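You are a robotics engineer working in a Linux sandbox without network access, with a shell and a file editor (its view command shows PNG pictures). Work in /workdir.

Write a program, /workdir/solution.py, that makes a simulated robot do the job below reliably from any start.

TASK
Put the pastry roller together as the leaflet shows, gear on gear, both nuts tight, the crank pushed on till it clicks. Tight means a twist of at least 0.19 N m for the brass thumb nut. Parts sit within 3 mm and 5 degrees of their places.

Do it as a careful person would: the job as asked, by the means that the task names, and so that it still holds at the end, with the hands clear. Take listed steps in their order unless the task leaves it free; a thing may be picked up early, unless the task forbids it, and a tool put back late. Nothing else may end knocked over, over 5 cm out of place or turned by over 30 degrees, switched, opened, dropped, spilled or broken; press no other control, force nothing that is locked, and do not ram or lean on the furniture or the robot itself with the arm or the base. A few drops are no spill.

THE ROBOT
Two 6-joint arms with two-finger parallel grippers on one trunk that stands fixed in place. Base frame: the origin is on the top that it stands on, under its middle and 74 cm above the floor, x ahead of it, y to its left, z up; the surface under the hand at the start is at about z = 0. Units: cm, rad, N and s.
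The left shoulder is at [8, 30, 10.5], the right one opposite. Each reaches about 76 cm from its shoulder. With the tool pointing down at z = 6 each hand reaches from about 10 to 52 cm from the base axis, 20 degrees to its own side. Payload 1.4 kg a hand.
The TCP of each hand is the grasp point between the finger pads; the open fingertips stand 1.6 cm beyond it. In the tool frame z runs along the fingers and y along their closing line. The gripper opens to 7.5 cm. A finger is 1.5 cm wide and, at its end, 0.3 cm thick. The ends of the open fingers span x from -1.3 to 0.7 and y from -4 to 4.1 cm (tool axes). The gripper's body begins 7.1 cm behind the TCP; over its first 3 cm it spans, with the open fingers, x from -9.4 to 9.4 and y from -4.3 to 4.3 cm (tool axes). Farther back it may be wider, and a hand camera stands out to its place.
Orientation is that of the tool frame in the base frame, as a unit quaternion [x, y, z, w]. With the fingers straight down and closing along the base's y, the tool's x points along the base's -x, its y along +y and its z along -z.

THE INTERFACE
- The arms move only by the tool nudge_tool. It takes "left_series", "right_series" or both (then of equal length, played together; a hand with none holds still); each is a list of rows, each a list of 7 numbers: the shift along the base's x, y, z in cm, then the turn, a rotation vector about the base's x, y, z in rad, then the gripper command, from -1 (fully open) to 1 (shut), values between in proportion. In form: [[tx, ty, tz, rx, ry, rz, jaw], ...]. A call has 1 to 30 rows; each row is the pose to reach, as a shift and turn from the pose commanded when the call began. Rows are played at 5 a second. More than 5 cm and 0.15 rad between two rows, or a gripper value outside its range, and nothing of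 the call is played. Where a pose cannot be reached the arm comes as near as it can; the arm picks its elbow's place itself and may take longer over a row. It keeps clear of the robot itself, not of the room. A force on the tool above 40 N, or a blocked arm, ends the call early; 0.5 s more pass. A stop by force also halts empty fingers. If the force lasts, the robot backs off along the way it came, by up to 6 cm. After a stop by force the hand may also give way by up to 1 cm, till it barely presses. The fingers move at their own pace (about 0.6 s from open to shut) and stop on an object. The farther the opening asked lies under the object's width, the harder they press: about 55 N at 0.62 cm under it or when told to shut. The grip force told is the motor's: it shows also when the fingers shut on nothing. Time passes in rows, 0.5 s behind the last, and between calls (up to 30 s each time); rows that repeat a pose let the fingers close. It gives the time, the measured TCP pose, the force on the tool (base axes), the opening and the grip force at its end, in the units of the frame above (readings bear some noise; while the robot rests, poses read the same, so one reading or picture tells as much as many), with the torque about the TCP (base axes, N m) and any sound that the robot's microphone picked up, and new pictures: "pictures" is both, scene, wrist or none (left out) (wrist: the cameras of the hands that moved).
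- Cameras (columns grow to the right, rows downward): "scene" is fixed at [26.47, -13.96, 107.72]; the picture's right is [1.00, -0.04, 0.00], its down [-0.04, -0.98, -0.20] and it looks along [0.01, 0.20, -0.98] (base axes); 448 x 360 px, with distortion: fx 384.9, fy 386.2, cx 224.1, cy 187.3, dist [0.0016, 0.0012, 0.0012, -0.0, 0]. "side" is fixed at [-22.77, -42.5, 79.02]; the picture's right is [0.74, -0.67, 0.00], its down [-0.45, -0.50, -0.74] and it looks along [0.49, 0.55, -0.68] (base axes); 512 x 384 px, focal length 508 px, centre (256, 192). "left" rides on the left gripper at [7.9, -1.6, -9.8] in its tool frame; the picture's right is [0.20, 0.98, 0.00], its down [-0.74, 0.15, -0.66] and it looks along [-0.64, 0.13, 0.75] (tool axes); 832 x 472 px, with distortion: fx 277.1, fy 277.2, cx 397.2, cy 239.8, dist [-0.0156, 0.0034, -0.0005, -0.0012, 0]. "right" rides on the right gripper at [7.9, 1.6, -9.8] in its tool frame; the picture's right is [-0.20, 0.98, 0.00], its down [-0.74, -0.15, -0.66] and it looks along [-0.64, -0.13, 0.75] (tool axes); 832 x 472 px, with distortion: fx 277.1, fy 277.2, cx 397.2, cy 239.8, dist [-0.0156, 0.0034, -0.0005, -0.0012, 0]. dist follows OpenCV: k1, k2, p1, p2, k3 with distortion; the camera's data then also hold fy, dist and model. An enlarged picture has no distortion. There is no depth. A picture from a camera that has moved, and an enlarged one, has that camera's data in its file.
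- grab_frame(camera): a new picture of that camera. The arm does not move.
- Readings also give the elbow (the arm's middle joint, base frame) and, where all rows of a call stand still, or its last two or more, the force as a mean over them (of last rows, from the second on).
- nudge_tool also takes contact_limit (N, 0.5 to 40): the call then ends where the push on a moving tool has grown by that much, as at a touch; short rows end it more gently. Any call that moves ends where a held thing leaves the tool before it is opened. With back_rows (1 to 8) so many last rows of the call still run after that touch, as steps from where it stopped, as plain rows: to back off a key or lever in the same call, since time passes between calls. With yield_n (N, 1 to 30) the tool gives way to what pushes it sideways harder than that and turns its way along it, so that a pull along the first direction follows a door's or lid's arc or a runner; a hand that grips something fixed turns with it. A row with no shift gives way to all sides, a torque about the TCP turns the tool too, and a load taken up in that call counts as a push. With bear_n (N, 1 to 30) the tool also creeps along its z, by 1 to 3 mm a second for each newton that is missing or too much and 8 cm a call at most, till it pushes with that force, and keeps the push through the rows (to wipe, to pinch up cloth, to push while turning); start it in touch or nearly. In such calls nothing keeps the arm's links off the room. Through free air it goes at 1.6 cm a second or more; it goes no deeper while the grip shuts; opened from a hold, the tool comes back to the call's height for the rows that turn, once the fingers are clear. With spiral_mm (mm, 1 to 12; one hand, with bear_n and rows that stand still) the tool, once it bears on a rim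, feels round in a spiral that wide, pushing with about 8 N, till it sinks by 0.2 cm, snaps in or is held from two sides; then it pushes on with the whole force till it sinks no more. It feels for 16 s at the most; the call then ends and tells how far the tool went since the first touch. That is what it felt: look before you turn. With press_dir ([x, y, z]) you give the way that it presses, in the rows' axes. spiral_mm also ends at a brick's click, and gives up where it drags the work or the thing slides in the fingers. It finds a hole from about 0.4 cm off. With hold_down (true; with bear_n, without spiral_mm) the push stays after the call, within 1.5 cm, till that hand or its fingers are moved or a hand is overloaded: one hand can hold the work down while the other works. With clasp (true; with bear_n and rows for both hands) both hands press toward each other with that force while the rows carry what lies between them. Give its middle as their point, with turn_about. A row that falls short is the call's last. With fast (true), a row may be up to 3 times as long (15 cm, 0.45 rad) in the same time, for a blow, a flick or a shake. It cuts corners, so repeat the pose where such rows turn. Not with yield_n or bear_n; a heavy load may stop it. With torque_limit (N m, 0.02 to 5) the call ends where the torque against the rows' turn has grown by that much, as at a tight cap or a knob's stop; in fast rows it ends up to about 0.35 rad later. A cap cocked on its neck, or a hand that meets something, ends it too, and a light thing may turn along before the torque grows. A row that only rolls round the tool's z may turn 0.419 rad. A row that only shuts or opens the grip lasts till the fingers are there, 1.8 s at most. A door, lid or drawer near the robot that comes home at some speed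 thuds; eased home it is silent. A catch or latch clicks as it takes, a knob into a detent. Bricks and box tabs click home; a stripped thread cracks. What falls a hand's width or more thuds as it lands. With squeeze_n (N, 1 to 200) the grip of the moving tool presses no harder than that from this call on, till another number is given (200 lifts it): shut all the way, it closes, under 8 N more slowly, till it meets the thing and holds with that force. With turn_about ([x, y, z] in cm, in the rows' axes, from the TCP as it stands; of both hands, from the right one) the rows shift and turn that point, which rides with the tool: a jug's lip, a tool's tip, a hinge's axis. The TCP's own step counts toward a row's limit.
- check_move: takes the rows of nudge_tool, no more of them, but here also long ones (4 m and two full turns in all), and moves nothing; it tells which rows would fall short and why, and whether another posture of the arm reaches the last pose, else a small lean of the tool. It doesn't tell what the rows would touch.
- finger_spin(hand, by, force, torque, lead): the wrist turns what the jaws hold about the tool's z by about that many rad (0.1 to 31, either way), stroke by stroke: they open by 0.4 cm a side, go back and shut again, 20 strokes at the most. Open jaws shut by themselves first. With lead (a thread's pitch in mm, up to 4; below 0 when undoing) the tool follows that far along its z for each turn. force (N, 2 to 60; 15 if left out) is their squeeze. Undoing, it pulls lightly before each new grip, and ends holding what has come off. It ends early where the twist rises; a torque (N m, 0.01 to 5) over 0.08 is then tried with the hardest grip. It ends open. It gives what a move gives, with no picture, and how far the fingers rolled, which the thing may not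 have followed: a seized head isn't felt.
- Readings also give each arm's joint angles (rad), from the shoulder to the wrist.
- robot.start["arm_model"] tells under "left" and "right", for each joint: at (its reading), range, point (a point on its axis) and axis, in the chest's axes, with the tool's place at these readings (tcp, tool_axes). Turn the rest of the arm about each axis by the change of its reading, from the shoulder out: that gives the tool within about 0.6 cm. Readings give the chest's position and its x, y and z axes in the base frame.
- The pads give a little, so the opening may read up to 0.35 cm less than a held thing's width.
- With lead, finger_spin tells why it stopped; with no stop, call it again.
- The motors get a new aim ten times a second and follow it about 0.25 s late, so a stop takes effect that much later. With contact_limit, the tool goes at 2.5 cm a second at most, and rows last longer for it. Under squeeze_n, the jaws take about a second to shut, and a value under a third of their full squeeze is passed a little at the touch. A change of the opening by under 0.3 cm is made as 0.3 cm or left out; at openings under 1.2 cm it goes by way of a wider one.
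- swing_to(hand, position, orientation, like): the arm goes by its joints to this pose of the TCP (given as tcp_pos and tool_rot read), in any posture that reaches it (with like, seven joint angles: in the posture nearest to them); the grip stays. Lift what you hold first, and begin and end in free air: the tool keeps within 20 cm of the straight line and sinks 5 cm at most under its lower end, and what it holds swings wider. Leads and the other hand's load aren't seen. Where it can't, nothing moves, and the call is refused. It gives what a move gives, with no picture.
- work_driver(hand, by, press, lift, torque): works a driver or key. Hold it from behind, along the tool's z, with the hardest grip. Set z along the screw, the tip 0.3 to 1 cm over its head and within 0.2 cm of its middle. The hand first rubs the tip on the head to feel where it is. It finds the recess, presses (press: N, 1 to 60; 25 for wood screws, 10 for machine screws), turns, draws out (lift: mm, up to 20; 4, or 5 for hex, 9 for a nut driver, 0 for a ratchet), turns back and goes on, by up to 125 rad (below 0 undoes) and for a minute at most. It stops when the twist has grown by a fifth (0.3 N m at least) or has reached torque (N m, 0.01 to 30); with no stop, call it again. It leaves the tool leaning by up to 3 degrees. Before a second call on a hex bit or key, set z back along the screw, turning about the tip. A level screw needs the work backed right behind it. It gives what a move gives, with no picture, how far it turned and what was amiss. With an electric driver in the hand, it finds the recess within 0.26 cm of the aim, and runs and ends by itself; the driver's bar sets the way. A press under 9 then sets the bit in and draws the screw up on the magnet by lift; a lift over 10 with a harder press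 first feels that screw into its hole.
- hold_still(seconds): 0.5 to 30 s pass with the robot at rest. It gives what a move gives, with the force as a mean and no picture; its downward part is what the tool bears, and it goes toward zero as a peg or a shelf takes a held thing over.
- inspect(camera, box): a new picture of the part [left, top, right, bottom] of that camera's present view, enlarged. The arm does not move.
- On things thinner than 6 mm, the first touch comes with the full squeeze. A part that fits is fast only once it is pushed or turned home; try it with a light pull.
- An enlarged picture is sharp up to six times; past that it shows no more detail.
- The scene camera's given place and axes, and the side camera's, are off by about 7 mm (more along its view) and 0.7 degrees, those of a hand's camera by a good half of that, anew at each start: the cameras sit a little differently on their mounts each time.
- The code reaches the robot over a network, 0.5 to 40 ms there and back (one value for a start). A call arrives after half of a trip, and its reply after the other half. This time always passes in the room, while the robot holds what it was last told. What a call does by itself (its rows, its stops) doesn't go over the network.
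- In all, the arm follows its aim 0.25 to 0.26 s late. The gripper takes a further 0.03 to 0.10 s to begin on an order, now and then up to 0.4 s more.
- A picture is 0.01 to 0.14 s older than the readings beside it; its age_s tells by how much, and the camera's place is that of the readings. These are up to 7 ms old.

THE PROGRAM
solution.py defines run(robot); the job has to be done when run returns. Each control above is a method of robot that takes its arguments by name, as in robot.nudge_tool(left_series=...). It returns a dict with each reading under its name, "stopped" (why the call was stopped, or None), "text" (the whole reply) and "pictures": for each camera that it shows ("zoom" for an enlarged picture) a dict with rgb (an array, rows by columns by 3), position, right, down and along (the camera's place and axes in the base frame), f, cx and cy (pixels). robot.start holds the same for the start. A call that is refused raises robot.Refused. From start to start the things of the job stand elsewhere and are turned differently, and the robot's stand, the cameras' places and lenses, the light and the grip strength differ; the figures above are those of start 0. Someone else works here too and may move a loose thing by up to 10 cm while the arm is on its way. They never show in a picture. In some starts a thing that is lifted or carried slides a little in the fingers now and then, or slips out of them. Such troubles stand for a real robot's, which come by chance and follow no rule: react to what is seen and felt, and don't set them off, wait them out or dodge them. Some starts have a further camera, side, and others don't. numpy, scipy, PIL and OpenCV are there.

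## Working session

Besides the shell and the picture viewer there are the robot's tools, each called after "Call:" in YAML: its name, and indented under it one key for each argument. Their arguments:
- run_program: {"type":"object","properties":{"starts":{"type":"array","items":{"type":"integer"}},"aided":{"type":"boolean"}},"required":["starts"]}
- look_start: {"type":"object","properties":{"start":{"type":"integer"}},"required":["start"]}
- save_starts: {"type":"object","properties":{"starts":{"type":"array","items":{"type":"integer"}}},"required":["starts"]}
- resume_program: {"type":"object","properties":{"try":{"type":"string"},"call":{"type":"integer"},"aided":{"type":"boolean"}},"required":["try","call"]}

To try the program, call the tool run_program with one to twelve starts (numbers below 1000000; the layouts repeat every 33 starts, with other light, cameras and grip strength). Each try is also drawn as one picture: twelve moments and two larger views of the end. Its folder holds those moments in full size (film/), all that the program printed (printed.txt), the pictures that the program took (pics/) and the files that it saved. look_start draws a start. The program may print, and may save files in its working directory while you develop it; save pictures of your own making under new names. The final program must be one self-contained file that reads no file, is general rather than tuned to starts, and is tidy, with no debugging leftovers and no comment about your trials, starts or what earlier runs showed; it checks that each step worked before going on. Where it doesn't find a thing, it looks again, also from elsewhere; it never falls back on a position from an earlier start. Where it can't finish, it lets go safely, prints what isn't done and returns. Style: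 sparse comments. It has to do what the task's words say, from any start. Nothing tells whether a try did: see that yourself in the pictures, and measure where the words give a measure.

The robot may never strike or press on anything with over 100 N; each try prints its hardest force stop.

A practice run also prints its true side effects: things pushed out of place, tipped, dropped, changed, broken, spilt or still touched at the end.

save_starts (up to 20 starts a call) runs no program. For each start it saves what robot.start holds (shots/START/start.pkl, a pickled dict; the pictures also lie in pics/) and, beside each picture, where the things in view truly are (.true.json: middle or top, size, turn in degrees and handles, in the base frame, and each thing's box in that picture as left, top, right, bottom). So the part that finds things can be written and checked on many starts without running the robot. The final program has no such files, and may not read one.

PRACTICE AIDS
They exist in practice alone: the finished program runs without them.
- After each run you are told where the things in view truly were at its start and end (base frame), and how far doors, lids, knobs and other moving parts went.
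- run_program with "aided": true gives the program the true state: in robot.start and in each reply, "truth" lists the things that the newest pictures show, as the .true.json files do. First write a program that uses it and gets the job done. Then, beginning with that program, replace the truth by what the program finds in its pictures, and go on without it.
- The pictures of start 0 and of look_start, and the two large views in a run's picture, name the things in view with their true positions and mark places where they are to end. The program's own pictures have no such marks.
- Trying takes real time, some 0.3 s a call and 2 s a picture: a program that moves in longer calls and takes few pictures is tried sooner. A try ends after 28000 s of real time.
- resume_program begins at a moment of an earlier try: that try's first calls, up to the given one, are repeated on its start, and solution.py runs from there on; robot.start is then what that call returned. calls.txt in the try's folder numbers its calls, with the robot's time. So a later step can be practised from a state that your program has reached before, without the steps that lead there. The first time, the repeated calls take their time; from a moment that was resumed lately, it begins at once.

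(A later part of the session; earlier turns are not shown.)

```bash
cd /workdir && cat src/3_shapes.py src/4_vision.py
```

```text
# The frame's own axes: x toward the crank, y away from the feed table.
CHEEK, SLOT, POST_TOP, STUD_TOP, STUD = 8.5, 2.0, 12.9, 15.35, 4.5
FEET, TRAY_FLOOR = 0.3, 0.4


def frame_model():
    m = Model(0.3, 'green').box((-10.5, 10.5), (-7, 7), (0, 1.2))
    for side in (-1, 1):
        x = side * CHEEK
        m.box((x - 0.8, x + 0.8), (-1.4, 5.4), (1, 5.9))
        m.rod((x, -0.5, 12.5), (x, -0.5, 14.2), 0.29, 'steel').rod((x, STUD, 12.5), (x, STUD, 15.3), 0.28, 'steel')
        for k in (-1, 1):
            m.box((x - 0.8, x + 0.8), (SLOT + 1.3 * k, SLOT + 3.4 * k), (5.8, POST_TOP))
            m.box((5 * side + 0.26 * k, 5 * side + 0.63 * k), (-6.37, -1.63), (1, 2.23))
            m.box((5 * side - 0.63, 5 * side + 0.63), (2 * k - 4, 2.37 * k - 4), (1, 2.23))
    return m


def block_model(colour, height, notch):
    m = Model(0.12, colour)
    for xs, y in (((-1.35, -0.86), 1.7), ((-0.87, 0.87), 1.26), ((0.86, 1.35), 1.7)):
        m.box(xs, (-y, y), (0, height - notch))
        for k in (-1, 1) if notch else ():
            m.box(xs, (0.56 * k, y * k), (height - notch - 0.01, height))
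    return m.done(0.02)


def roller_model(end):
    m = Model(0.25, 'steel').rod((-6.85, 0, 0), (6.85, 0, 0), 1.8).rod((-7.05, 0, 0), (7.05, 0, 0), 1.6)
    return m.rod((-11.02, 0, 0), (end, 0, 0), 0.49).rod((-11, 0, 0), (-10.2, 0, 0), 1.85, 'black').done()


def crank_model():
    m = Model(0.12, 'green').rod((0, 0, 0), (2.35, 0, 0), 1.1).box((1.77, 2.27), (0, 4.95), (-0.62, 0.62))
    m.rod((2.82, 4.41, 0), (6.63, 4.41, 0), 1.1, 'wood').rod((2.43, 4.41, 0), (7.04, 4.41, 0), 0.7, 'wood')
    return m.ring(0 * X, -X, 0.68).done()


def tray_model(length, width):
    m = Model(0.8, 'steel').box((-length, length), (-width, width), (0, TRAY_FLOOR))
    for k in (-1, 1):
        m.box((k * length, k * (length - 0.6)), (-width, width), (0.1, 1.2))
        m.box((-length, length), (k * width, k * (width - 0.6)), (0.1, 1.2))
    return m.done()


@functools.cache
def fingers_model(opening):
    """Both fingers in the tool's frame."""
    m = Model(0.3, 'black', halo=0.12, contour=True)
    cuts = ((1.6, (-0.73, 0.5), (0, 0.27)), (-1.09, (-3.05, 0.5), (0.065, 0.76)),
            (-4, (-4.9, 0.52), (0.135, 1.95)), (-7.1, (-9.4, 0.6), (0.2, 3.1)))
    for side in (-1, 1):
        faces = [[(x, side * (opening / 2 + y), z) for x in xs for y in ys] for z, xs, ys in cuts]
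        for near, far in zip(faces, faces[1:]):
            m.convex(near + far)
    m.done()
    m.edges = m.edges[m.edges[:, 2] > -3.8]
    return m


def camera_model(mount):
    m = Model(0.8).rod((-3, 0, -12), mount[:3, 3] - 1.2 * mount[:3, 2], 0.6)
    return m.convex(apply(mount, np.array(list(itertools.product((-1.4, 1.4), (-1.4, 1.4), (-2.7, 0)))))).done()


PALM = Model(0.8, halo=0.4).box((-9.4, 1), (-4.3, 4.3), (-8.8, -7.1)).box((-9.2, -6), (-2, 2), (-11.2, -8))
PALM.rod((-4.4, 0, -8), (-4.4, 0, -20), 3.3).box((-9.4, 1), (-4.3, 4.3), (-7.2, -6.25)).done()
FRAME = frame_model().done(0.04)
FRAME_AND_AXLE = frame_model().rod((9.9, SLOT, 7.07), (12.3, SLOT, 7.07), 0.49, 'steel').done(0.04)
BEARING = block_model('brass', 1.8, 1.12)
SPACER = block_model('black', 3.8, 1.1)
PRESSURE = block_model('red', 1.44, 0)
CAP = Model(0.12, 'green').box((-0.9, 0.9), (-3.5, 3.5), (0, 1.1))
CAP.ring(2.5 * Y + 1.1 * Z, Z, 0.37).ring(-2.5 * Y + 1.1 * Z, Z, 0.37).done(0.01)
NUT = Model(0.1, 'brass').rod((0, 0, 0.5), (0, 0, 1.6), 1.275).rod((0, 0, 0), (0, 0, 0.6), 0.7)
NUT.ring(1.6 * Z, Z, 0.33).done()
LONG_ROLLER, SHORT_ROLLER = roller_model(12.4), roller_model(10.0)
AXLE_END = Model(0.1).rod((10.4, 0, 0), (12.4, 0, 0), 0.49).done()
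FEED_TABLE = Model(0.2).box((-6, 6), (-2.1, 2.1), (6.5, 7.5), 'steel')
FEED_TABLE.box((-5.2, -4.8), (-1.93, 1.93), (0, 6.6)).box((4.8, 5.2), (-1.93, 1.93), (0, 6.6)).done(0.01)
CRANK = crank_model()
ARM_LINKS = {0: Model(1.5).rod((0, 0, 0), (0, 0, 14), 5).done(),
             1: Model(1.5).rod((0, 0, 0), (0, 0, 29), 4.2).done(),
             2: Model(1.5).rod((1, 0, 6), (26.5, 0, 6), 3.8).rod((0, 0, -2), (3, 0, 8), 5).done(),
             3: Model(1.2).rod((7.4, 0, -3.4), (7.4, 0, 6.5), 3.3).rod((0, 0, 0), (7.4, 0, 3), 3.6).done()}
TRUNK = Model(1.5).rod((0.5, 0, 0), (0.5, 0, 6), 4.8).rod((0.5, 0, 6), (-20, 0, 60), 2.5)
TRUNK.box((2.3, 9.7), (20, 40), (0, 2)).box((2.3, 9.7), (-40, -20), (0, 2)).done()
FAR_SIDE = Model(3).convex([(x, y, z) for x, z in ((50, 0), (70, 0), (68, 28)) for y in (-70, 70)]).done()
UNSEEN = Model(3).box((17, 70), (-70, 70), (0, 16)).box((47, 70), (-70, 70), (0, 26)).done()


def turns(axis, degrees):
    return turn(axis, np.array(degrees) * DEG)


def grips(yaws, spot, leans=range(-30, 31, 10)):
    """Tool poses from above. spot: where the fingertips pinch, toward the camera and up."""
    return np.array([turn(Z, yaw * DEG) @ shift(-spot[0], 0, spot[1]) @ turn(Y, np.pi + lean * DEG) @ shift(0, 0, -1)
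                     for yaw in yaws for lean in leans])


def pinches(point, axis, width, shallow=0.0):
    """Tool poses all round a closing axis through a point, each with the width between the fingers."""
    angles = np.add.outer(range(0, 360, 90), (-38, -20, 0, 20, 38)).ravel()
    first = pose(np.array([np.cross(axis, spokes(axis, 1)[0]), axis, spokes(axis, 1)[0]]).T, point)
    tools = first @ turns(Y, angles) @ turns(Z, (0, 180))[:, None] @ shift(0, 0, -1 - shallow)
    return [(tool, width) for tool in np.vstack(tools)]


def resting(model, poses):
    """The poses, each raised or lowered till the model stands on z = 0."""
    return shift(-apply(poses, np.vstack(model.corners))[..., 2].min(-1)[..., None] * Z) @ poses


class Kind:
    """A sort of thing. anchor: a point of a telling colour; period: of its turn about z; rests: how it lies."""

    def __init__(self, name, model, colour, anchor, step, period, rests=(0,)):
        self.name, self.model, self.colour, self.anchor, self.step = name, model, colour, anchor, step
        self.period, self.rests, self.falls = period, resting(model, turns(X, rests)), []

    def handled(self, width, grips, twins, weight=0.3):
        """width: between the fingers; twins: turns that leave it as good in its seat."""
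        self.width, self.grips, self.twins, self.weight = width, grips, twins, weight
        return self

    def tipping(self, about_x, about_y, *pinches):
        """How else it can lie after a fall, and how it can be taken then."""
        self.falls = [resting(self.model, turn(axis, angle * DEG))
                      for axis, angles in ((X, about_x), (Y, about_y)) for angle in angles]
        self.pinches, self.spans = map(np.array, zip(*itertools.chain(*pinches)))
        return self

    def apart(self, A, B):
        """About how far the surface moves from one pose to the other, symmetry aside."""
        M = inv(A) @ B
        swing = abs((heading(M) + self.period / 2) % self.period - self.period / 2) if self.period else 0
        return norm(apply(M, self.model.centre[None])[0] - self.model.centre) + self.model.radius * (
            swing + norm(M[:3, 2] - Z))


class Thing:
    def __init__(self, kind, T, score=0.0):
        self.kind, self.model, self.pose, self.score = kind, kind.model, T, score
        self.seat, self.lost = None, False

    @property
    def centre(self):
        return apply(self.pose, self.model.centre[None])[0]

    @property
    def points(self):
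        return apply(self.pose, self.model.points)

    @property
    def tipped(self):
        return len(self.kind.falls) > 0 and self.pose[2, 2] < 0.9

    def covers(self, spots, margin=0.3):
        """Whether spots lie within its footprint."""
        sides = ConvexHull(self.points[:, :2]).equations
        return (spots[..., :2] @ sides[:, :2].T + sides[:, 2]).max(-1) < margin


def block_kind(name, model, colour, anchor, spot, middle, shallow, falls=(90, 180)):
    return Kind(name, model, colour, anchor, 0.4, np.pi).handled(2.7, grips((90, 270), spot), HALF_TURNS).tipping(
        falls, (90,), pinches(middle * Z, X, 2.7, shallow), pinches(middle * Z, Y, 3.4, shallow))


def roller_kind(name, model):
    holds = np.vstack([grips((0, 180), (ahead, -0.4), range(-20, 21, 10)) for ahead in (0, 2.8)])
    return Kind(name, model, 'black', (-10.6, 0, 0.8), 0.5, 2 * np.pi).handled(
        3.6, holds, turns(X, range(-30, 31, 10)), 3)


HALF_TURNS = turns(Z, (0, 180))
KINDS = {kind.name: kind for kind in (
    Kind('frame', FRAME, 'green', (0, 0, 1.2), 1.2, 2 * np.pi),
    Kind('narrow tray', tray_model(15, 11), 'steel', (0, 0, 0.4), 1.5, np.pi),
    Kind('wide tray', tray_model(15, 14), 'steel', (0, 0, 0.4), 1.5, np.pi),
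    block_kind('bearing', BEARING, 'brass', (0, 0.9, 1.4), (0.75, 1.1), 0.9, 0.3),
    block_kind('spacer', SPACER, 'black', (0, 0, 2.5), (0.3, 2.3), 1.6, 0),
    block_kind('pressure block', PRESSURE, 'red', (0, 0, 1.1), (0.2, 1.25), 0.72, 0.5, (90,)),
    roller_kind('long roller', LONG_ROLLER),
    roller_kind('short roller', SHORT_ROLLER),
    Kind('feed table', FEED_TABLE, 'steel', (0, 0, 7.3), 0.8, np.pi)
    .handled(4.2, np.vstack([grips((0, 180), (ahead, 6.3)) for ahead in (0, 2.5)]), HALF_TURNS, 1)
    .tipping((91.5, 180), (), *[pinches((0, y, 7), Z, 1.0) for y in (-0.8, 0.8)],
             *[pinches((x, 0, 1.5), X, 0.4) for x in (-5, 5)]),
    Kind('cap', CAP, 'green', (0, 0, 0.9), 0.4, np.pi)
    .handled(1.8, grips((90, 270), (0.2, 0.95)), HALF_TURNS)
    .tipping((), (90,), pinches(0.55 * Z, Y, 7.0, 0.65), pinches(0.55 * Z, X, 1.8, 0.65)),
    Kind('nut', NUT, 'brass', (0.7, 0, 1.3), 0.3, 0)
    .handled(2.56, grips(range(0, 360, 30), (0.1, 0.9), [-14]), turns(Z, range(0, 360, 15)))
    .tipping((40, 90, 180), (), *[pinches(1.05 * Z, axis, 2.56, 0.55) for axis in rot(np.outer((0, 1, 2), Z)) @ X]),
    Kind('crank', CRANK, 'green', (1.2, 0, 0.5), 0.4, 2 * np.pi, (0, 180))
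    .handled(2.2, np.vstack(shift(4.7, 4.4, 0) @ turns(X, (0, 180))[:, None] @ grips((0, 180), (0, 0))),
             turns(X, range(0, 360, 15))))}


class Seat:
    """A part's place in the frame's axes. It enters depth cm out, and the fingers fit in as far as release cm out."""

    def __init__(self, name, place, depth, release=0.0, out=Z, landmark=FRAME):
        self.kind, self.pose, self.depth, self.release = KINDS[name], shift(place), depth, release
        self.out, self.landmark, self.wait = out, landmark, 3.4 if self.kind.width == 2.7 else 1.5


def pair(name, y, z, entry, release=0.0):
    return [Seat(name, (side * CHEEK, y, z), entry - z, release) for side in (-1, 1)]


SEATS = [Seat('feed table', (0, -4, 1.2), 1.03), *pair('bearing', SLOT, 5.9, POST_TOP, 1.8),
         Seat('long roller', (0, SLOT, 7.07), POST_TOP + 0.5 - 7.07), *pair('spacer', SLOT, 7.7, POST_TOP),
         Seat('short roller', (0, SLOT, 10.9), POST_TOP + 0.5 - 10.9), *pair('pressure block', SLOT, 11.5, POST_TOP, 0.8),
         *pair('cap', SLOT, 12.94, STUD_TOP), *pair('nut', STUD, 14.04, STUD_TOP, 0.55),
         Seat('crank', (10.7, SLOT, 7.07), 1.6, out=X, landmark=FRAME_AND_AXLE)]


# ------------------------------------------------------------------ vision

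COLOURS = {
    'green': lambda r, g, b: (g - r - 0.12) / 0.12,
    'red': lambda r, g, b: (r - g - 0.3) / 0.15,
    'brass': lambda r, g, b: np.maximum((g - b - 0.26) / 0.15, np.minimum((g - 5.3) / 0.15, 0.7)),
    'wood': lambda r, g, b: (r - b - 0.22) / 0.12,
    'black': lambda r, g, b: (4.65 - np.maximum(r, g)) / 0.25,
    'steel': lambda r, g, b: np.minimum((0.24 - np.abs(r - b)) / 0.1, (0.22 - np.abs(r - g)) / 0.1),
}


class Picture:
    """An undistorted picture with its camera. hand and blockers: (model, pose) pairs that hide things."""

    def __init__(self, data, camera=None, hand=(), white=(1, 1, 1)):
        self.rgb = (data['rgb'] * (np.mean(white) / np.array(white))).astype(np.float32)
        self.f = np.array([data['f'], data.get('fy', data['f'])])
        self.c = np.array([data['cx'], data['cy']])
        if data.get('dist') is not None:
            K = np.array([[self.f[0], 0, self.c[0] - 0.5], [0, self.f[1], self.c[1] - 0.5], Z])
            maps = cv2.initUndistortRectifyMap(K, np.array(data['dist'], float), None, K,
                                               self.rgb.shape[1::-1], cv2.CV_32FC1)
            self.rgb = cv2.remap(self.rgb, *maps, cv2.INTER_CUBIC, borderMode=cv2.BORDER_REPLICATE).clip(0)
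        if camera is None:
            u, _, v = np.linalg.svd(np.array([data['right'], data['down'], data['along']]).T)
            camera = pose(u @ v, data['position'])
        self.camera, self.hand, self.blockers, self.explained = camera, list(hand), [], []
        self.size = np.array(self.rgb.shape[1::-1])
        self.cache = {}

    def project(self, points):
        """Pixels of points given in the camera's frame."""
        return self.f * points[..., :2] / np.maximum(points[..., 2:], 1) + self.c

    def inside(self, pixels, border=3):
        return np.all((pixels > border) & (pixels < self.size - border), -1)

    def scale(self, point):
        """Pixels per cm at a point."""
        return self.f[0] / max(4, apply(inv(self.camera), point[None])[0, 2])

    def layer(self, kind, level):
        """A map of the picture, shrunk by 2 ** level."""
        if (kind, level) not in self.cache:
            if kind == 'rgb':
                size = np.round(self.size / 2 ** level).astype(int)
                image = cv2.GaussianBlur(cv2.resize(self.rgb, size, interpolation=cv2.INTER_AREA), (0, 0), 0.7)
            elif kind == 'edges':
                image = np.log(self.layer('rgb', level) + 25)
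                slope = cv2.Sobel(image, -1, 1, 0) / 4 + 1j * cv2.Sobel(image, -1, 0, 1) / 4
                doubled = np.sum(slope ** 2, -1)
                doubled /= np.abs(doubled) + 0.08 ** 2
                image = cv2.GaussianBlur(np.dstack([doubled.real, doubled.imag]).astype(np.float32), (0, 0), 0.9)
            elif kind == 'open':
                image = np.ones(self.layer('rgb', level).shape[:2], np.float32)
                for model, T in self.hand + self.explained:
                    for corners in model.corners[:1 if model is PALM else None]:
                        pixels = self.project(apply(inv(self.camera) @ T, corners)) / 2 ** level
                        cv2.fillConvexPoly(image, cv2.convexHull(pixels.astype(np.int32)), 0)
                image = cv2.erode(image, np.ones((5, 5) if self.explained else (3, 3)))
            else:
                image = COLOURS[kind](*np.moveaxis(np.log(self.layer('rgb', level) + 10), -1, 0)).clip(0, 1)
            self.cache[kind, level] = image
        return self.cache[kind, level]

    def explain(self, things):
        """Keeps what the picture shows of these things from counting as a sign of others."""
        self.explained = [(thing.model, thing.pose) for thing in things]
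        self.cache.pop(('open', 1), None)

    def sample(self, kind, level, pixels):
        image = self.layer(kind, level)
        at = (pixels * (np.array(image.shape[1::-1]) / self.size) - 0.5).astype(np.float32)
        values = cv2.remap(image, at.reshape(len(at), -1, 2), None, cv2.INTER_LINEAR,
                           borderMode=cv2.BORDER_REPLICATE)
        return values.reshape(pixels.shape[:-1] + image.shape[2:])

    def hidden(self, points):
        """Whether a blocker stands before points of the base frame."""
        hidden, eye = np.zeros(len(points), bool), self.camera[:3, 3]
        for model, T in self.hand + self.blockers:
            own = apply(inv(T), np.vstack([eye, points]))
            rays = own[1:] - own[0]
            along = np.clip(rays @ (model.centre - own[0]) / np.sum(rays ** 2, 1), 0, 1)
            near = ~hidden & (norm(own[0] + along[:, None] * rays - model.centre) < model.radius + 0.2)
            if near.any():
                hidden[near] = model.hides(own[0], own[1:][near], model.halo)
        return hidden

    def visible(self, model, T):
        """The edge points of a model that can be seen, with their tangents, in its own frame."""
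        eye = (inv(T) @ self.camera)[:3, 3]
        points, seen = outline(model.edges, eye, model.contour)
        local = apply(inv(self.camera) @ T, points)
        seen &= self.inside(self.project(local)) & (local[:, 2] > 2)
        seen[seen] = ~model.hides(eye, points[seen], -0.02 - model.bevel)
        seen[seen] = ~self.hidden(apply(T, points[seen]))
        return points[seen], model.edges[seen, 3:6]

    def normals(self, M, points, tangents):
        """Pixels and picture normals of edge points; M takes them to the camera's frame."""
        pixels = self.project(apply(M, points))
        along = unit(self.project(apply(M, points + 0.01 * tangents)) - pixels)
        return pixels, np.stack([-along[..., 1], along[..., 0]], -1)

    def nearest_edges(self, pixels, normals, reach):
        """How far along each normal the likeliest edge lies, in pixels, and how clear it is."""
        level = int(np.clip(np.log2(reach / 3.5), 0, 4))
        step = 2.0 ** level
        offsets = np.arange(-np.ceil(reach / step) - 2, np.ceil(reach / step) + 2.1, 0.5) * step
        sideways = np.array([-1.5, 0, 1.5])[:, None] * step * (normals[:, None, ::-1] * [1, -1])
        profile = self.sample('rgb', level, (pixels[:, None] + offsets[:, None] * normals[:, None])[:, :, None]
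                              + sideways[:, None]).mean(2)
        slope = norm(profile[:, 4:] - profile[:, :-4])
        contrast = (slope / (profile[:, 2:-2].mean(-1) + 25))[:, 1:-1]
        before, here, after, offsets = slope[:, :-2], slope[:, 1:-1], slope[:, 2:], offsets[3:-3]
        merit = ((here >= before) & (here > after)) * np.sqrt(contrast.clip(0, 0.5)) * np.exp(-(offsets / reach) ** 2)
        best = np.arange(len(pixels)), merit.argmax(1)
        fine = (before - after)[best] / np.minimum((before - 2 * here + after)[best], -1e-6)
        clear = np.clip((contrast[best] - 0.04) / 0.15, 0, 1) * (merit[best] > 0)
        return offsets[best[1]] + 0.25 * step * fine, clear


def edge_equations(picture, model, T, reach):
    """Linear equations for a step of the pose that brings its edges onto the picture's."""
    points, tangents = picture.visible(model, T)
    if len(points) < 8:
        return None
    M = inv(picture.camera) @ T
    pixels, normals = picture.normals(M, points, tangents)
    local = apply(M, points)
    scale = picture.f[0] / np.median(local[:, 2])
    reach = max(2.0, reach * scale)
    misses, clear = picture.nearest_edges(pixels, normals, reach)
    pull = np.c_[normals, -np.sum(normals * local[:, :2], 1) / local[:, 2]] * picture.f[0] / local[:, 2:] @ M[:3, :3]
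    noise = np.hypot(max(0.35, reach / 8), 0.008 * scale)
    return np.c_[pull, np.cross(points, pull)] / noise, misses / noise, clear * min(1, 40 / len(points))


def fit(pictures, model, T, spread, reach, prior=None):
    """Pulls a model onto the edges of pictures. spread is the covariance about the prior pose.

    Returns the pose, what the pictures told of it (an information matrix) and the share of edges found."""
    prior, belief = T if prior is None else prior, np.linalg.inv(spread)
    finest = 2 / max(p.scale(apply(T, model.centre[None])[0]) for p in pictures)
    told, found = np.zeros((6, 6)), 0.0
    for reach in np.geomspace(max(reach, finest), finest, 3 + int(2.2 * np.log2(max(1, reach / finest)))):
        rows = [e for e in (edge_equations(p, model, T, reach) for p in pictures) if e]
        if not rows:
            return T, told * 0, 0.0
        J, misses, clear = map(np.concatenate, zip(*rows))
        off, step = twist(inv(prior) @ T), np.zeros(6)
        for width in (6, 4, 3, 2, 2, 2):
            weights = clear / (1 + ((misses - J @ step) / width) ** 2) ** 2
            told = J.T * weights @ J
            step = np.linalg.solve(told + belief, J.T * weights @ misses - belief @ off)
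        T = T @ untwist(step)
        found = weights.sum() / sum(min(40, len(r[1])) for r in rows)
    return T, told, found


def spread_of(shifts, turns, centre=(0, 0, 0), axes=AXES):
    """Covariance of a pose from standard deviations along and about given axes through a centre."""
    A = np.kron(np.eye(2), axes)
    A[:3, 3:] = np.cross(centre, axes.T).T
    return A @ np.diag(np.r_[np.ones(3) * shifts, np.ones(3) * turns] ** 2) @ A.T


def weight_of(told, shifts, turns):
    """Scales a pose's error to units of its noise: that of the fit, and some more."""
    return np.linalg.cholesky(inv(inv(told + 0.1 * np.eye(6)) + spread_of(shifts, turns))).T


def evidence(picture, model, poses, blur, samples=160):
    """For each pose: how well edges and colours agree, and the share of the model that is in view."""
    edges, open_edges = (thinned(a, samples) for a in model.probes[0])
    skin, colours, open_skin = (thinned(a, samples // 2) for a in model.probes[1])
    seen = inv(picture.camera) @ poses
    centres = apply(seen, model.centre[None])[:, 0]
    near = picture.inside(picture.project(centres), -model.radius * picture.f[0] / norm(centres)[:, None])
    near, results = np.flatnonzero(near & (centres[:, 2] > 3)), np.zeros((3, len(poses)))
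    if not len(near):
        return results
    level = int(np.clip(np.log2(blur * picture.f[0] / np.median(centres[near, 2])), 0, 4))
    for picks in batches(near, 50000 // samples):
        M = seen[picks]
        eyes = inv(M)[:, :3, 3]
        direction = ((eyes - model.centre) @ DIRECTIONS.T).argmax(1)
        points, facing = outline(edges, eyes, model.contour)
        facing &= open_edges.T[direction]
        pixels, n = picture.normals(M, points, edges[:, 3:6])
        weights = facing * picture.inside(pixels) * picture.sample('open', 1, pixels)
        field = picture.sample('edges', level, pixels)
        agree = field[..., 0] * (n[..., 0] ** 2 - n[..., 1] ** 2) + field[..., 1] * 2 * n[..., 0] * n[..., 1]
        edge = np.sum(agree * weights, 1) / np.maximum(weights.sum(1), 0.6 * facing.sum(1) + 1)
        in_view = weights.sum(1) / (facing.sum(1) + 1e-6)
        pixels = picture.project(apply(M, skin[:, :3]))
        facing = open_skin.T[direction] & (colours != '')
        weights, shade = facing * picture.inside(pixels) * picture.sample('open', 1, pixels), 0
        for colour in set(colours) - {''}:
            shade = shade + np.sum((picture.sample(colour, level, pixels) * weights)[:, colours == colour], 1)
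        results[:, picks] = edge, shade / np.maximum(weights.sum(1), 0.6 * facing.sum(1) + 1), in_view
    return results


def merit(pictures, model, poses, blur, samples=160):
    edge, shade, in_view = np.moveaxis([evidence(p, model, poses, blur, samples) for p in pictures], 1, 0)
    sharpness = np.array([1 / norm(poses[:, :3, 3] - p.camera[:3, 3]) for p in pictures])
    return np.average(edge + 0.4 * shade, 0, (in_view * sharpness) ** 2 + 1e-12)


def capture(pictures, model, T, spread, blur, tries=600, samples=160):
    """Random search about a pose, narrowing on what looks best."""
    random, mean, belief = np.random.default_rng(0), np.zeros(6), np.linalg.inv(spread)
    for share in (1, 0.8, 0.6, 0.45, 0.35):
        steps = mean + random.normal(size=(tries, 6)) @ np.linalg.cholesky(spread).T
        steps[0] = mean
        merits = merit(pictures, model, T @ untwist(steps), blur * share, samples)
        best = steps[np.argsort(0.002 * np.sum(steps @ belief * steps, 1) - merits)[:tries // 25]]
        mean, spread = best[0], np.cov(best.T) * 0.7 + spread * 0.08
    return T @ untwist(mean)


def grid(xs, ys, step):
    return np.array(list(itertools.product(np.arange(*xs, step), np.arange(*ys, step))))


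def beside(things, model, poses):
    """Those poses of a model that leave room for the things."""
    for thing in things:
        near = np.flatnonzero(norm(poses[:, :3, 3] - thing.centre) < thing.model.radius + 2 * model.radius)
        points = apply(inv(poses[near]), thinned(thing.points, 60))
        inside = np.all((points > model.low + 0.4) & (points < model.high - 0.4), -1)
        poses = np.delete(poses, near[inside.any(1)], 0)
    return poses


def search(pictures, kind, region, most, floor, taken=(), rests=None):
    """The likeliest distinct poses of a kind of thing in a region, best first. floor gives the height of spots."""
    spots, poses = grid(*region, kind.step), []
    for thing in taken:
        spots = spots[~thing.covers(spots, 0)]
    spots = np.c_[spots, np.zeros(len(spots)) + floor(spots)]
    for rest in kind.rests if rests is None else rests:
        anchor = apply(rest, np.array([kind.anchor]))[0]
        shade, seen = 0, 0.2
        for picture in pictures:
            local = apply(inv(picture.camera), spots + anchor * Z)
            pixels = picture.project(local)[:, None]
            weight = (picture.inside(pixels) * picture.sample('open', 1, pixels))[:, 0] * (local[:, 2] > 3)
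            shade, seen = shade + weight * picture.sample(kind.colour, 0, pixels)[:, 0], seen + weight
        picks = [i for i in np.argsort(-shade / seen)[:2000] if shade[i] > 0.15 * seen[i]]
        period = kind.period if abs(rest[2, 2]) > 0.9 else 2 * np.pi
        yaws = np.linspace(0, period, int(period * kind.model.radius / kind.step / 1.3) + 1, endpoint=False)
        poses += [shift(spots[picks]) @ turn(Z, yaw) @ shift(-anchor * [1, 1, 0]) @ rest for yaw in yaws if picks]
    poses, best = beside(taken, kind.model, np.vstack(poses)) if poses else [], []
    if not len(poses):
        return best
    for samples, blur, keep in ((60, 0.9, 1500), (160, 0.6, 300)):
        poses = poses[np.argsort(-merit(pictures, kind.model, poses, blur * kind.step, samples))[:keep]]
    for T in poses:
        if len(best) < most and all(kind.apart(T, other) > 2.5 * kind.step for other in best):
            best.append(T)
    return best


def lying(T, shifts, yaw, height=0.25, tilt=0.7 * DEG):
    """The covariance of a thing that lies on a level top."""
    return spread_of((shifts, shifts, height), (tilt, tilt, yaw), axes=T[:3, :3].T)


def locate(pictures, kind, region, most, floor, taken=(), rests=None, blur=0.3, tilt=0.3 * DEG):
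    """Things of a kind in a region, each with a score, best first."""
    things = []
    for picture in pictures:
        picture.explain([thing for thing in taken if thing.model.radius < 15])
    for start in search(pictures, kind, region, most, floor, taken, rests):
        spread = lying(start, kind.step, 1.5 * kind.step / kind.model.radius, 0.15, tilt)
        T = capture(pictures, kind.model, start, spread, 2 * blur, 200)
        T, _, found = fit(pictures, kind.model, T, spread, blur)
        score = found + merit(pictures, kind.model, T[None], blur, 300)[0]
        if len(beside(taken, kind.model, T[None])):
            things.append(Thing(kind, T, score - 0.3 * max(0, abs(T[2, 3] - start[2, 3]) - 0.5)))
    return sorted(things, key=lambda thing: -thing.score)


def around(points, margin):
    return np.c_[points.min(0) - margin, points.max(0) + margin][:2]
```

```bash
cd /workdir && cat src/5_arm.py
```

```text
# -------------------------------------------------------------------- arms

TREMBLE = np.linspace(FRICTION_LAG + [0.007, 0, 0, 0.002, 0.006, 0.006], 0.5 * FRICTION_LAG, 12)
TREMBLE *= np.cos(np.arange(12) * np.pi / 2)[:, None]


class Arm:
    """One arm. Joint angles are as the motors read them; poses are true ones, by the calibration."""

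    def __init__(self, cell, side):
        self.cell, self.side = cell, side
        self.sign = 1 if side == 'left' else -1
        start = cell.robot.start
        self.base = shift(np.array(start['chest position']).round(1) * [1, 1, 0] + [6, 30 * self.sign, 0])
        self.take(start)
        view = Picture(start['pictures'][side])
        self.lens = view.f, view.c, view.size
        self.given_mount = inv(forward(self.base, self.q)) @ view.camera
        self.white = np.median(view.rgb[-70:, 330:470].reshape(-1, 3), 0)
        self.housing = camera_model(self.given_mount)
        self.sightings, self.finger_sighting = [], None
        self.calibrate(np.zeros(18))
        self.postures = np.random.default_rng(0).uniform([-1.4, -1, -1, 0.3, -1.1, -1.95], [1.4, 0.8, 1, 1.45, 1.1, 1.95],
                                                         (80000, 6))
        self.eyes = np.vstack([forward(self.base, q) @ self.given_mount for q in batches(self.postures, 5000)])
        self.used = []
        self.goal, self.aim = self.q.copy(), self.q.copy()
        self.parked = np.array([self.sign, -0.3, -0.05, 1.35, 0, 0])
        self.lead, self.trim = np.zeros(6), np.zeros(6)
        self.width, self.held, self.grip, self.hold_width = min(self.opening, 7.5), None, None, 0.0

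    def calibrate(self, errors):
        self.errors, self.offset = errors, errors[:6]
        self.stand, self.mount = self.base @ untwist(errors[6:12]), self.given_mount @ untwist(errors[12:])

    def take(self, reply):
        self.reading = {key[len(self.side) + 1:]: value for key, value in reply.items() if key.startswith(self.side)}
        self.q = inverse(self.base, pose(Rotation.from_quat(self.reading['tool_rot']).as_matrix(),
                                         self.reading['tcp_pos']))
        self.opening = self.reading['opening']

    def links(self, q):
        return chain(self.stand, q + self.offset + FLEX * gravity_torque(chain(self.base, q)))

    def pose_at(self, q):
        return self.links(q)[..., 6, :, :]

    def joints_for(self, T):
        q = inverse(self.stand, T) - self.offset
        return q - FLEX * gravity_torque(chain(self.base, q))

    def nearest(self, T):
        """Joint angles that reach the position of T, leaning the tool as far as the limits demand."""
        for _ in range(8):
            q = np.clip(self.joints_for(T), LOW + 0.04, HIGH - 0.04)
            T = pose(self.pose_at(q)[..., :3, :3], T[..., :3, 3])
        return q

    @property
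    def tool(self):
        return self.pose_at(self.q)

    @property
    def camera(self):
        return self.tool @ self.mount

    def hand(self, tools, opening=None):
        opening = self.opening if opening is None else opening
        return [(fingers_model(round(opening * 10) / 10), tools), (PALM, tools), (self.housing, tools)]

    def body(self, q, opening=None, load=True):
        links = self.links(q)
        tools = links[..., 6, :, :]
        parts = self.hand(tools, opening) + [(ARM_LINKS[i], links[..., i, :, :]) for i in (1, 2, 3)]
        return parts + ([(self.held.model, tools @ self.grip)] if self.held and load else [])

    def gaps(self, q, opening=None, ignore=(), load=True, most=2.0, planning=False):
        """For each posture, the least gap to the things, the table and the robot itself."""
        body, other = self.body(q, opening, load), self.cell.other(self)
        rest = other.body(other.parked if planning else other.q) + [(ARM_LINKS[0], other.stand)]
        folded = [(model, inv(body[3][1]) @ tools) for model, tools in body[:3]]
        return np.minimum.reduce([
            clearance(body, self.cell.things(ignore), most),
            clearance(body[1:3], [], most + 0.7) - 0.7,
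            clearance(body, rest, most + 3, floor=False) - 3,
            clearance(body[:3], [(ARM_LINKS[0], self.stand), (TRUNK, np.eye(4))], most + 2, floor=False) - 2,
            clearance(folded, [(ARM_LINKS[1], np.eye(4))], most + 1.5, floor=False) - 1.5])

    # Moving

    def yielding(self, q, point, force, torque=(0, 0, 0)):
        """How far the aims must lie beyond the joints to exert a force at a point, and a torque."""
        J = jacobian(self.links(q), point)
        return np.einsum('...wj,...w->...j', J, np.concatenate(np.broadcast_arrays(force, torque), -1)) / STIFFNESS

    def play(self, path, extra=0.0, lead=True, settle=False, **options):
        """Plays joint angles as rows, aiming ahead for friction and weight. Returns the last reply.

        With settle it ends in a dying tremble, which centres the joints in their friction and backlash."""
        path, aims = np.atleast_2d(path), []
        for q in path:
            self.lead = np.clip(self.lead + 3 * (q - self.goal), -FRICTION_LAG, FRICTION_LAG) * lead
            self.goal = q
            aims.append(q + self.lead + self.trim)
        if settle:
            path, aims = np.vstack([path, self.goal + 0 * TREMBLE]), np.vstack([aims, self.goal + self.trim + TREMBLE])
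            self.lead = np.zeros(6)
        aims = aims + np.zeros_like(path) + extra
        if self.held:
            centres = apply(self.pose_at(path) @ self.grip, self.held.model.centre[None])[:, 0]
            aims += self.yielding(path, centres, self.held.kind.weight * Z)
        aims = np.clip(aims, LOW + 0.003, HIGH - 0.003)
        steps = np.diff(forward(self.base, np.vstack([self.aim, aims])), axis=0)
        sizes = np.maximum(norm(steps[:, :3, 3]) / 4.5, norm(steps[:, :3, :3].reshape(-1, 9)) / 0.18)
        parts = (sizes / (3 if options.get('fast') else 1)).astype(int) + 1
        aims = np.vstack([np.linspace(a, b, n + 1)[1:] for a, b, n in zip(np.vstack([self.aim, aims]), aims, parts)])
        while len(aims):
            now, poses = forward(self.base, self.aim), forward(self.base, aims[:30])
            turns = rotvec(poses[:, :3, :3] @ now[:3, :3].T)
            n = np.argmax(np.r_[norm(turns), 9] > 2.8)
            rows = np.c_[poses[:, :3, 3] - now[:3, 3], turns, np.full(len(poses), 1 - self.width / 3.75)][:n]
            reply = self.cell.call('nudge_tool', **{self.side + '_series': rows.tolist()}, **options)
            self.aim, aims = aims[n - 1], aims[n:]
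            if 'out of reach' in reply['text']:
                reply['stopped'] = reply['stopped'] or 'out of reach'
            if reply['stopped']:
                self.forget_aim()
            if self.held and self.opening < self.hold_width - 0.6:
                self.held.lost = True
                raise Failed(f'the {self.release().kind.name} slipped from the fingers')
            if reply['stopped']:
                break
        return reply

    def release(self):
        part, self.held = self.held, None
        part.pose = self.tool @ self.grip
        return part

    def forget_aim(self):
        """For when the commanded pose is the measured one."""
        self.goal, self.aim, self.lead = self.q.copy(), self.q.copy(), np.zeros(6)

    def paced(self, corners, step):
        """Rows along joint-space corners, about step cm apart, starting and ending gently."""
        fine = np.vstack([np.linspace(a, b, 12)[:-1] for a, b in zip(corners, corners[1:])] + [corners[-1]])
        moves = np.diff(forward(self.base, fine), axis=0)
        lengths = np.maximum(norm(moves[:, :3, 3]), 24 * norm(moves[:, :3, :3].reshape(-1, 9)))
        way = np.r_[0, np.cumsum(np.maximum(lengths, 25 * np.abs(np.diff(fine, axis=0)).max(1)) + 1e-6)]
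        n = int(way[-1] / step + 1.9)
        pace = np.minimum(np.minimum(np.arange(1, n + 1), np.arange(n, 0, -1)), 2.5)
        return np.array([np.interp(np.cumsum(pace) / pace.sum() * way[-1], way, joint) for joint in fine.T]).T

    def line(self, T, step=1.0, **options):
        """Moves the tool straight to a pose."""
        corners = self.nearest(between(self.pose_at(self.goal), T, np.linspace(0, 1, 7)[1:]))
        return self.play(np.vstack([self.paced(np.vstack([self.goal, corners]), step), corners[-1]]), **options)

    def raised(self, q, height):
        T = self.pose_at(q)
        T[..., 2, 3] = np.maximum(T[..., 2, 3], height)
        return self.nearest(T)

    def way_to(self, q):
        """The corners of a way to joint angles that keeps clear of everything."""
        ends, opening = np.array([self.goal, q]), max(self.opening, self.width)
        tools, room = self.pose_at(ends), self.gaps(ends, opening)
        if room[1] < -0.1:
            raise Failed(f'something is in the way of the {self.side} hand')

        def allowed(postures):
            places = self.pose_at(postures)[:, :3, 3]
            away = norm(places[:, None] - tools[:, :3, 3])
            high = places[:, 2] >= np.minimum((tools[:, 2, 3] - 1 + 0.3 * away).min(1), 11)
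            needed = np.minimum((room - 0.15 + widening * away).min(1), 1.8)
            return high & (self.gaps(postures, opening) >= needed)

        random, above = np.random.default_rng(0), self.raised(np.repeat(ends, 3, 0), [12, 21, 29] * 2)
        for count, lowest, widening in ((14, 27, 0.2), (40, 12, 0.1), (120, 12, 0.03)):
            others = ends[0] + random.uniform(-0.2, 1.2, (count, 1)) * (ends[1] - ends[0])
            others = self.raised(others + random.normal(0, 0.3, (count, 6)), random.uniform(lowest, 28, count))
            near = self.nearest(shift(random.normal(6 * Z, 4, (count // 5, 1, 3))) @ tools).reshape(-1, 6)
            nodes = np.vstack([above, others, near])
            nodes = np.vstack([ends, nodes[allowed(nodes)]])
            way = shortest_way(nodes, lambda i, j: allowed(self.paced(nodes[[i, j]], 1.5)).all())
            if way is not None:
                return way
        raise Failed('there is no free way')

    def travel(self, q, settle=False):
        rows = self.paced(self.way_to(q), 2.6 if self.held else 3.6)
        reply = self.play(np.vstack([rows, q]), settle=settle)
        if norm(self.miss()) > 2:
            raise Failed(f'the {self.side} arm did not get through: {reply["stopped"] or "it is held back"}')

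    def reach(self, T, tolerance=0.05):
        """Comes to rest at a pose close by, trimming the aim by what it misses."""
        for gain in (0.8, 0.5, 0.4):
            self.line(T, settle=True)
            self.learn(gain)
            if norm(self.miss() * [1, 1, 0.5]) < tolerance:
                break

    def learn(self, gain):
        say('    learn', self.miss(), (self.goal - self.q) * 1000, self.trim * 1000)
        self.trim = np.clip(self.trim + gain * (self.goal - self.q), -0.04, 0.04)

    def miss(self):
        """From where the fingertips should be to where they are."""
        return np.subtract(*apply(self.pose_at(np.array([self.q, self.goal])), 1.6 * Z[None])[:, 0])

    def park(self):
        if norm(self.parked - self.goal) > 0.1:
            self.travel(self.parked)

    def jaws(self, width, **options):
        self.width = float(np.clip(width, 0, 7.5))
        return self.play([self.goal] * 3, **options)

    # Seeing

    def look(self, points=None, margin=0.0):
        """A picture of the hand's camera; with points, enlarged on them with a margin in cm."""
        if points is None:
            data = self.cell.call('grab_frame', camera=self.side)['pictures'][self.side]
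        else:
            f, c, size = self.lens
            local = apply(inv(self.camera), np.atleast_2d(points))
            depth = np.maximum(local[:, 2:], 3)
            low = (f * (local[:, :2] - margin) / depth + c).min(0).clip(0, size - 40)
            high = (f * (local[:, :2] + margin) / depth + c).max(0).clip(low + 30, size)
            box = [int(edge) for edge in (*low, *high)]
            data = self.cell.call('inspect', camera=self.side, box=box)['pictures']['zoom']
        picture = Picture(data, self.camera, self.hand(self.tool)[:2], self.white)
        picture.arm, picture.q = self, self.q
        return picture

    def update(self, picture):
        """Places one of its pictures anew, by the present calibration."""
        tool = self.pose_at(picture.q)
        picture.camera, picture.hand = tool @ self.mount, [(model, tool) for model, _ in picture.hand]

    def face(self, points, near, far, variety=0.0):
        """Goes where the camera, near to far away, sees points well; variety favours postures not used before."""
        rays = points.mean(0) - self.eyes[:, :3, 3]
        aimed = np.sum(self.eyes[:, :3, 2] * unit(rays), 1) > 0.8
        picks = np.flatnonzero(aimed & (norm(rays) > near) & (norm(rays) < far) & (unit(rays)[:, 2] < -0.45))
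        q, cameras = self.postures[picks], self.eyes[picks]
        local = apply(inv(cameras), points)
        u, v = np.moveaxis(local[..., :2] / np.maximum(local[..., 2:], 0.1), -1, 0)
        beside_fingers = np.abs(u) > 0.25 + 0.7 * v + self.width / 12 * (v > -0.25)
        free = (np.abs(u) < 1.2) & (v > -0.7) & (v < 0.4) & (beside_fingers | (v < -0.25))
        sight = np.mean(free * (cameras[:, None, 2, 3] - points[:, 2]) * near / norm(local) ** 2, 1) * free.mean(1)
        novelty = norm(q[:, None] - self.postures[self.used])
        novelty += norm(cameras[:, None, :3, 3] - self.eyes[self.used, :3, 3]) / 12
        score = sight + variety * novelty.min(1, initial=4) * (sight > 0.2) - 0.02 * norm(q - self.goal)
        score -= 0.3 * (variety > 0) * (norm(cameras[:, :3, 3] - self.camera[:3, 3]) < 13)
        order = np.argsort(-score)[:400]
        order = order[self.gaps(q[order], most=2.5) >= 2.5] if len(order) else order
        if not len(order):
            raise Failed(f'no view for the {self.side} camera')
        self.used.append(picks[order[0]])
        self.travel(q[order[0]], settle=True)
```

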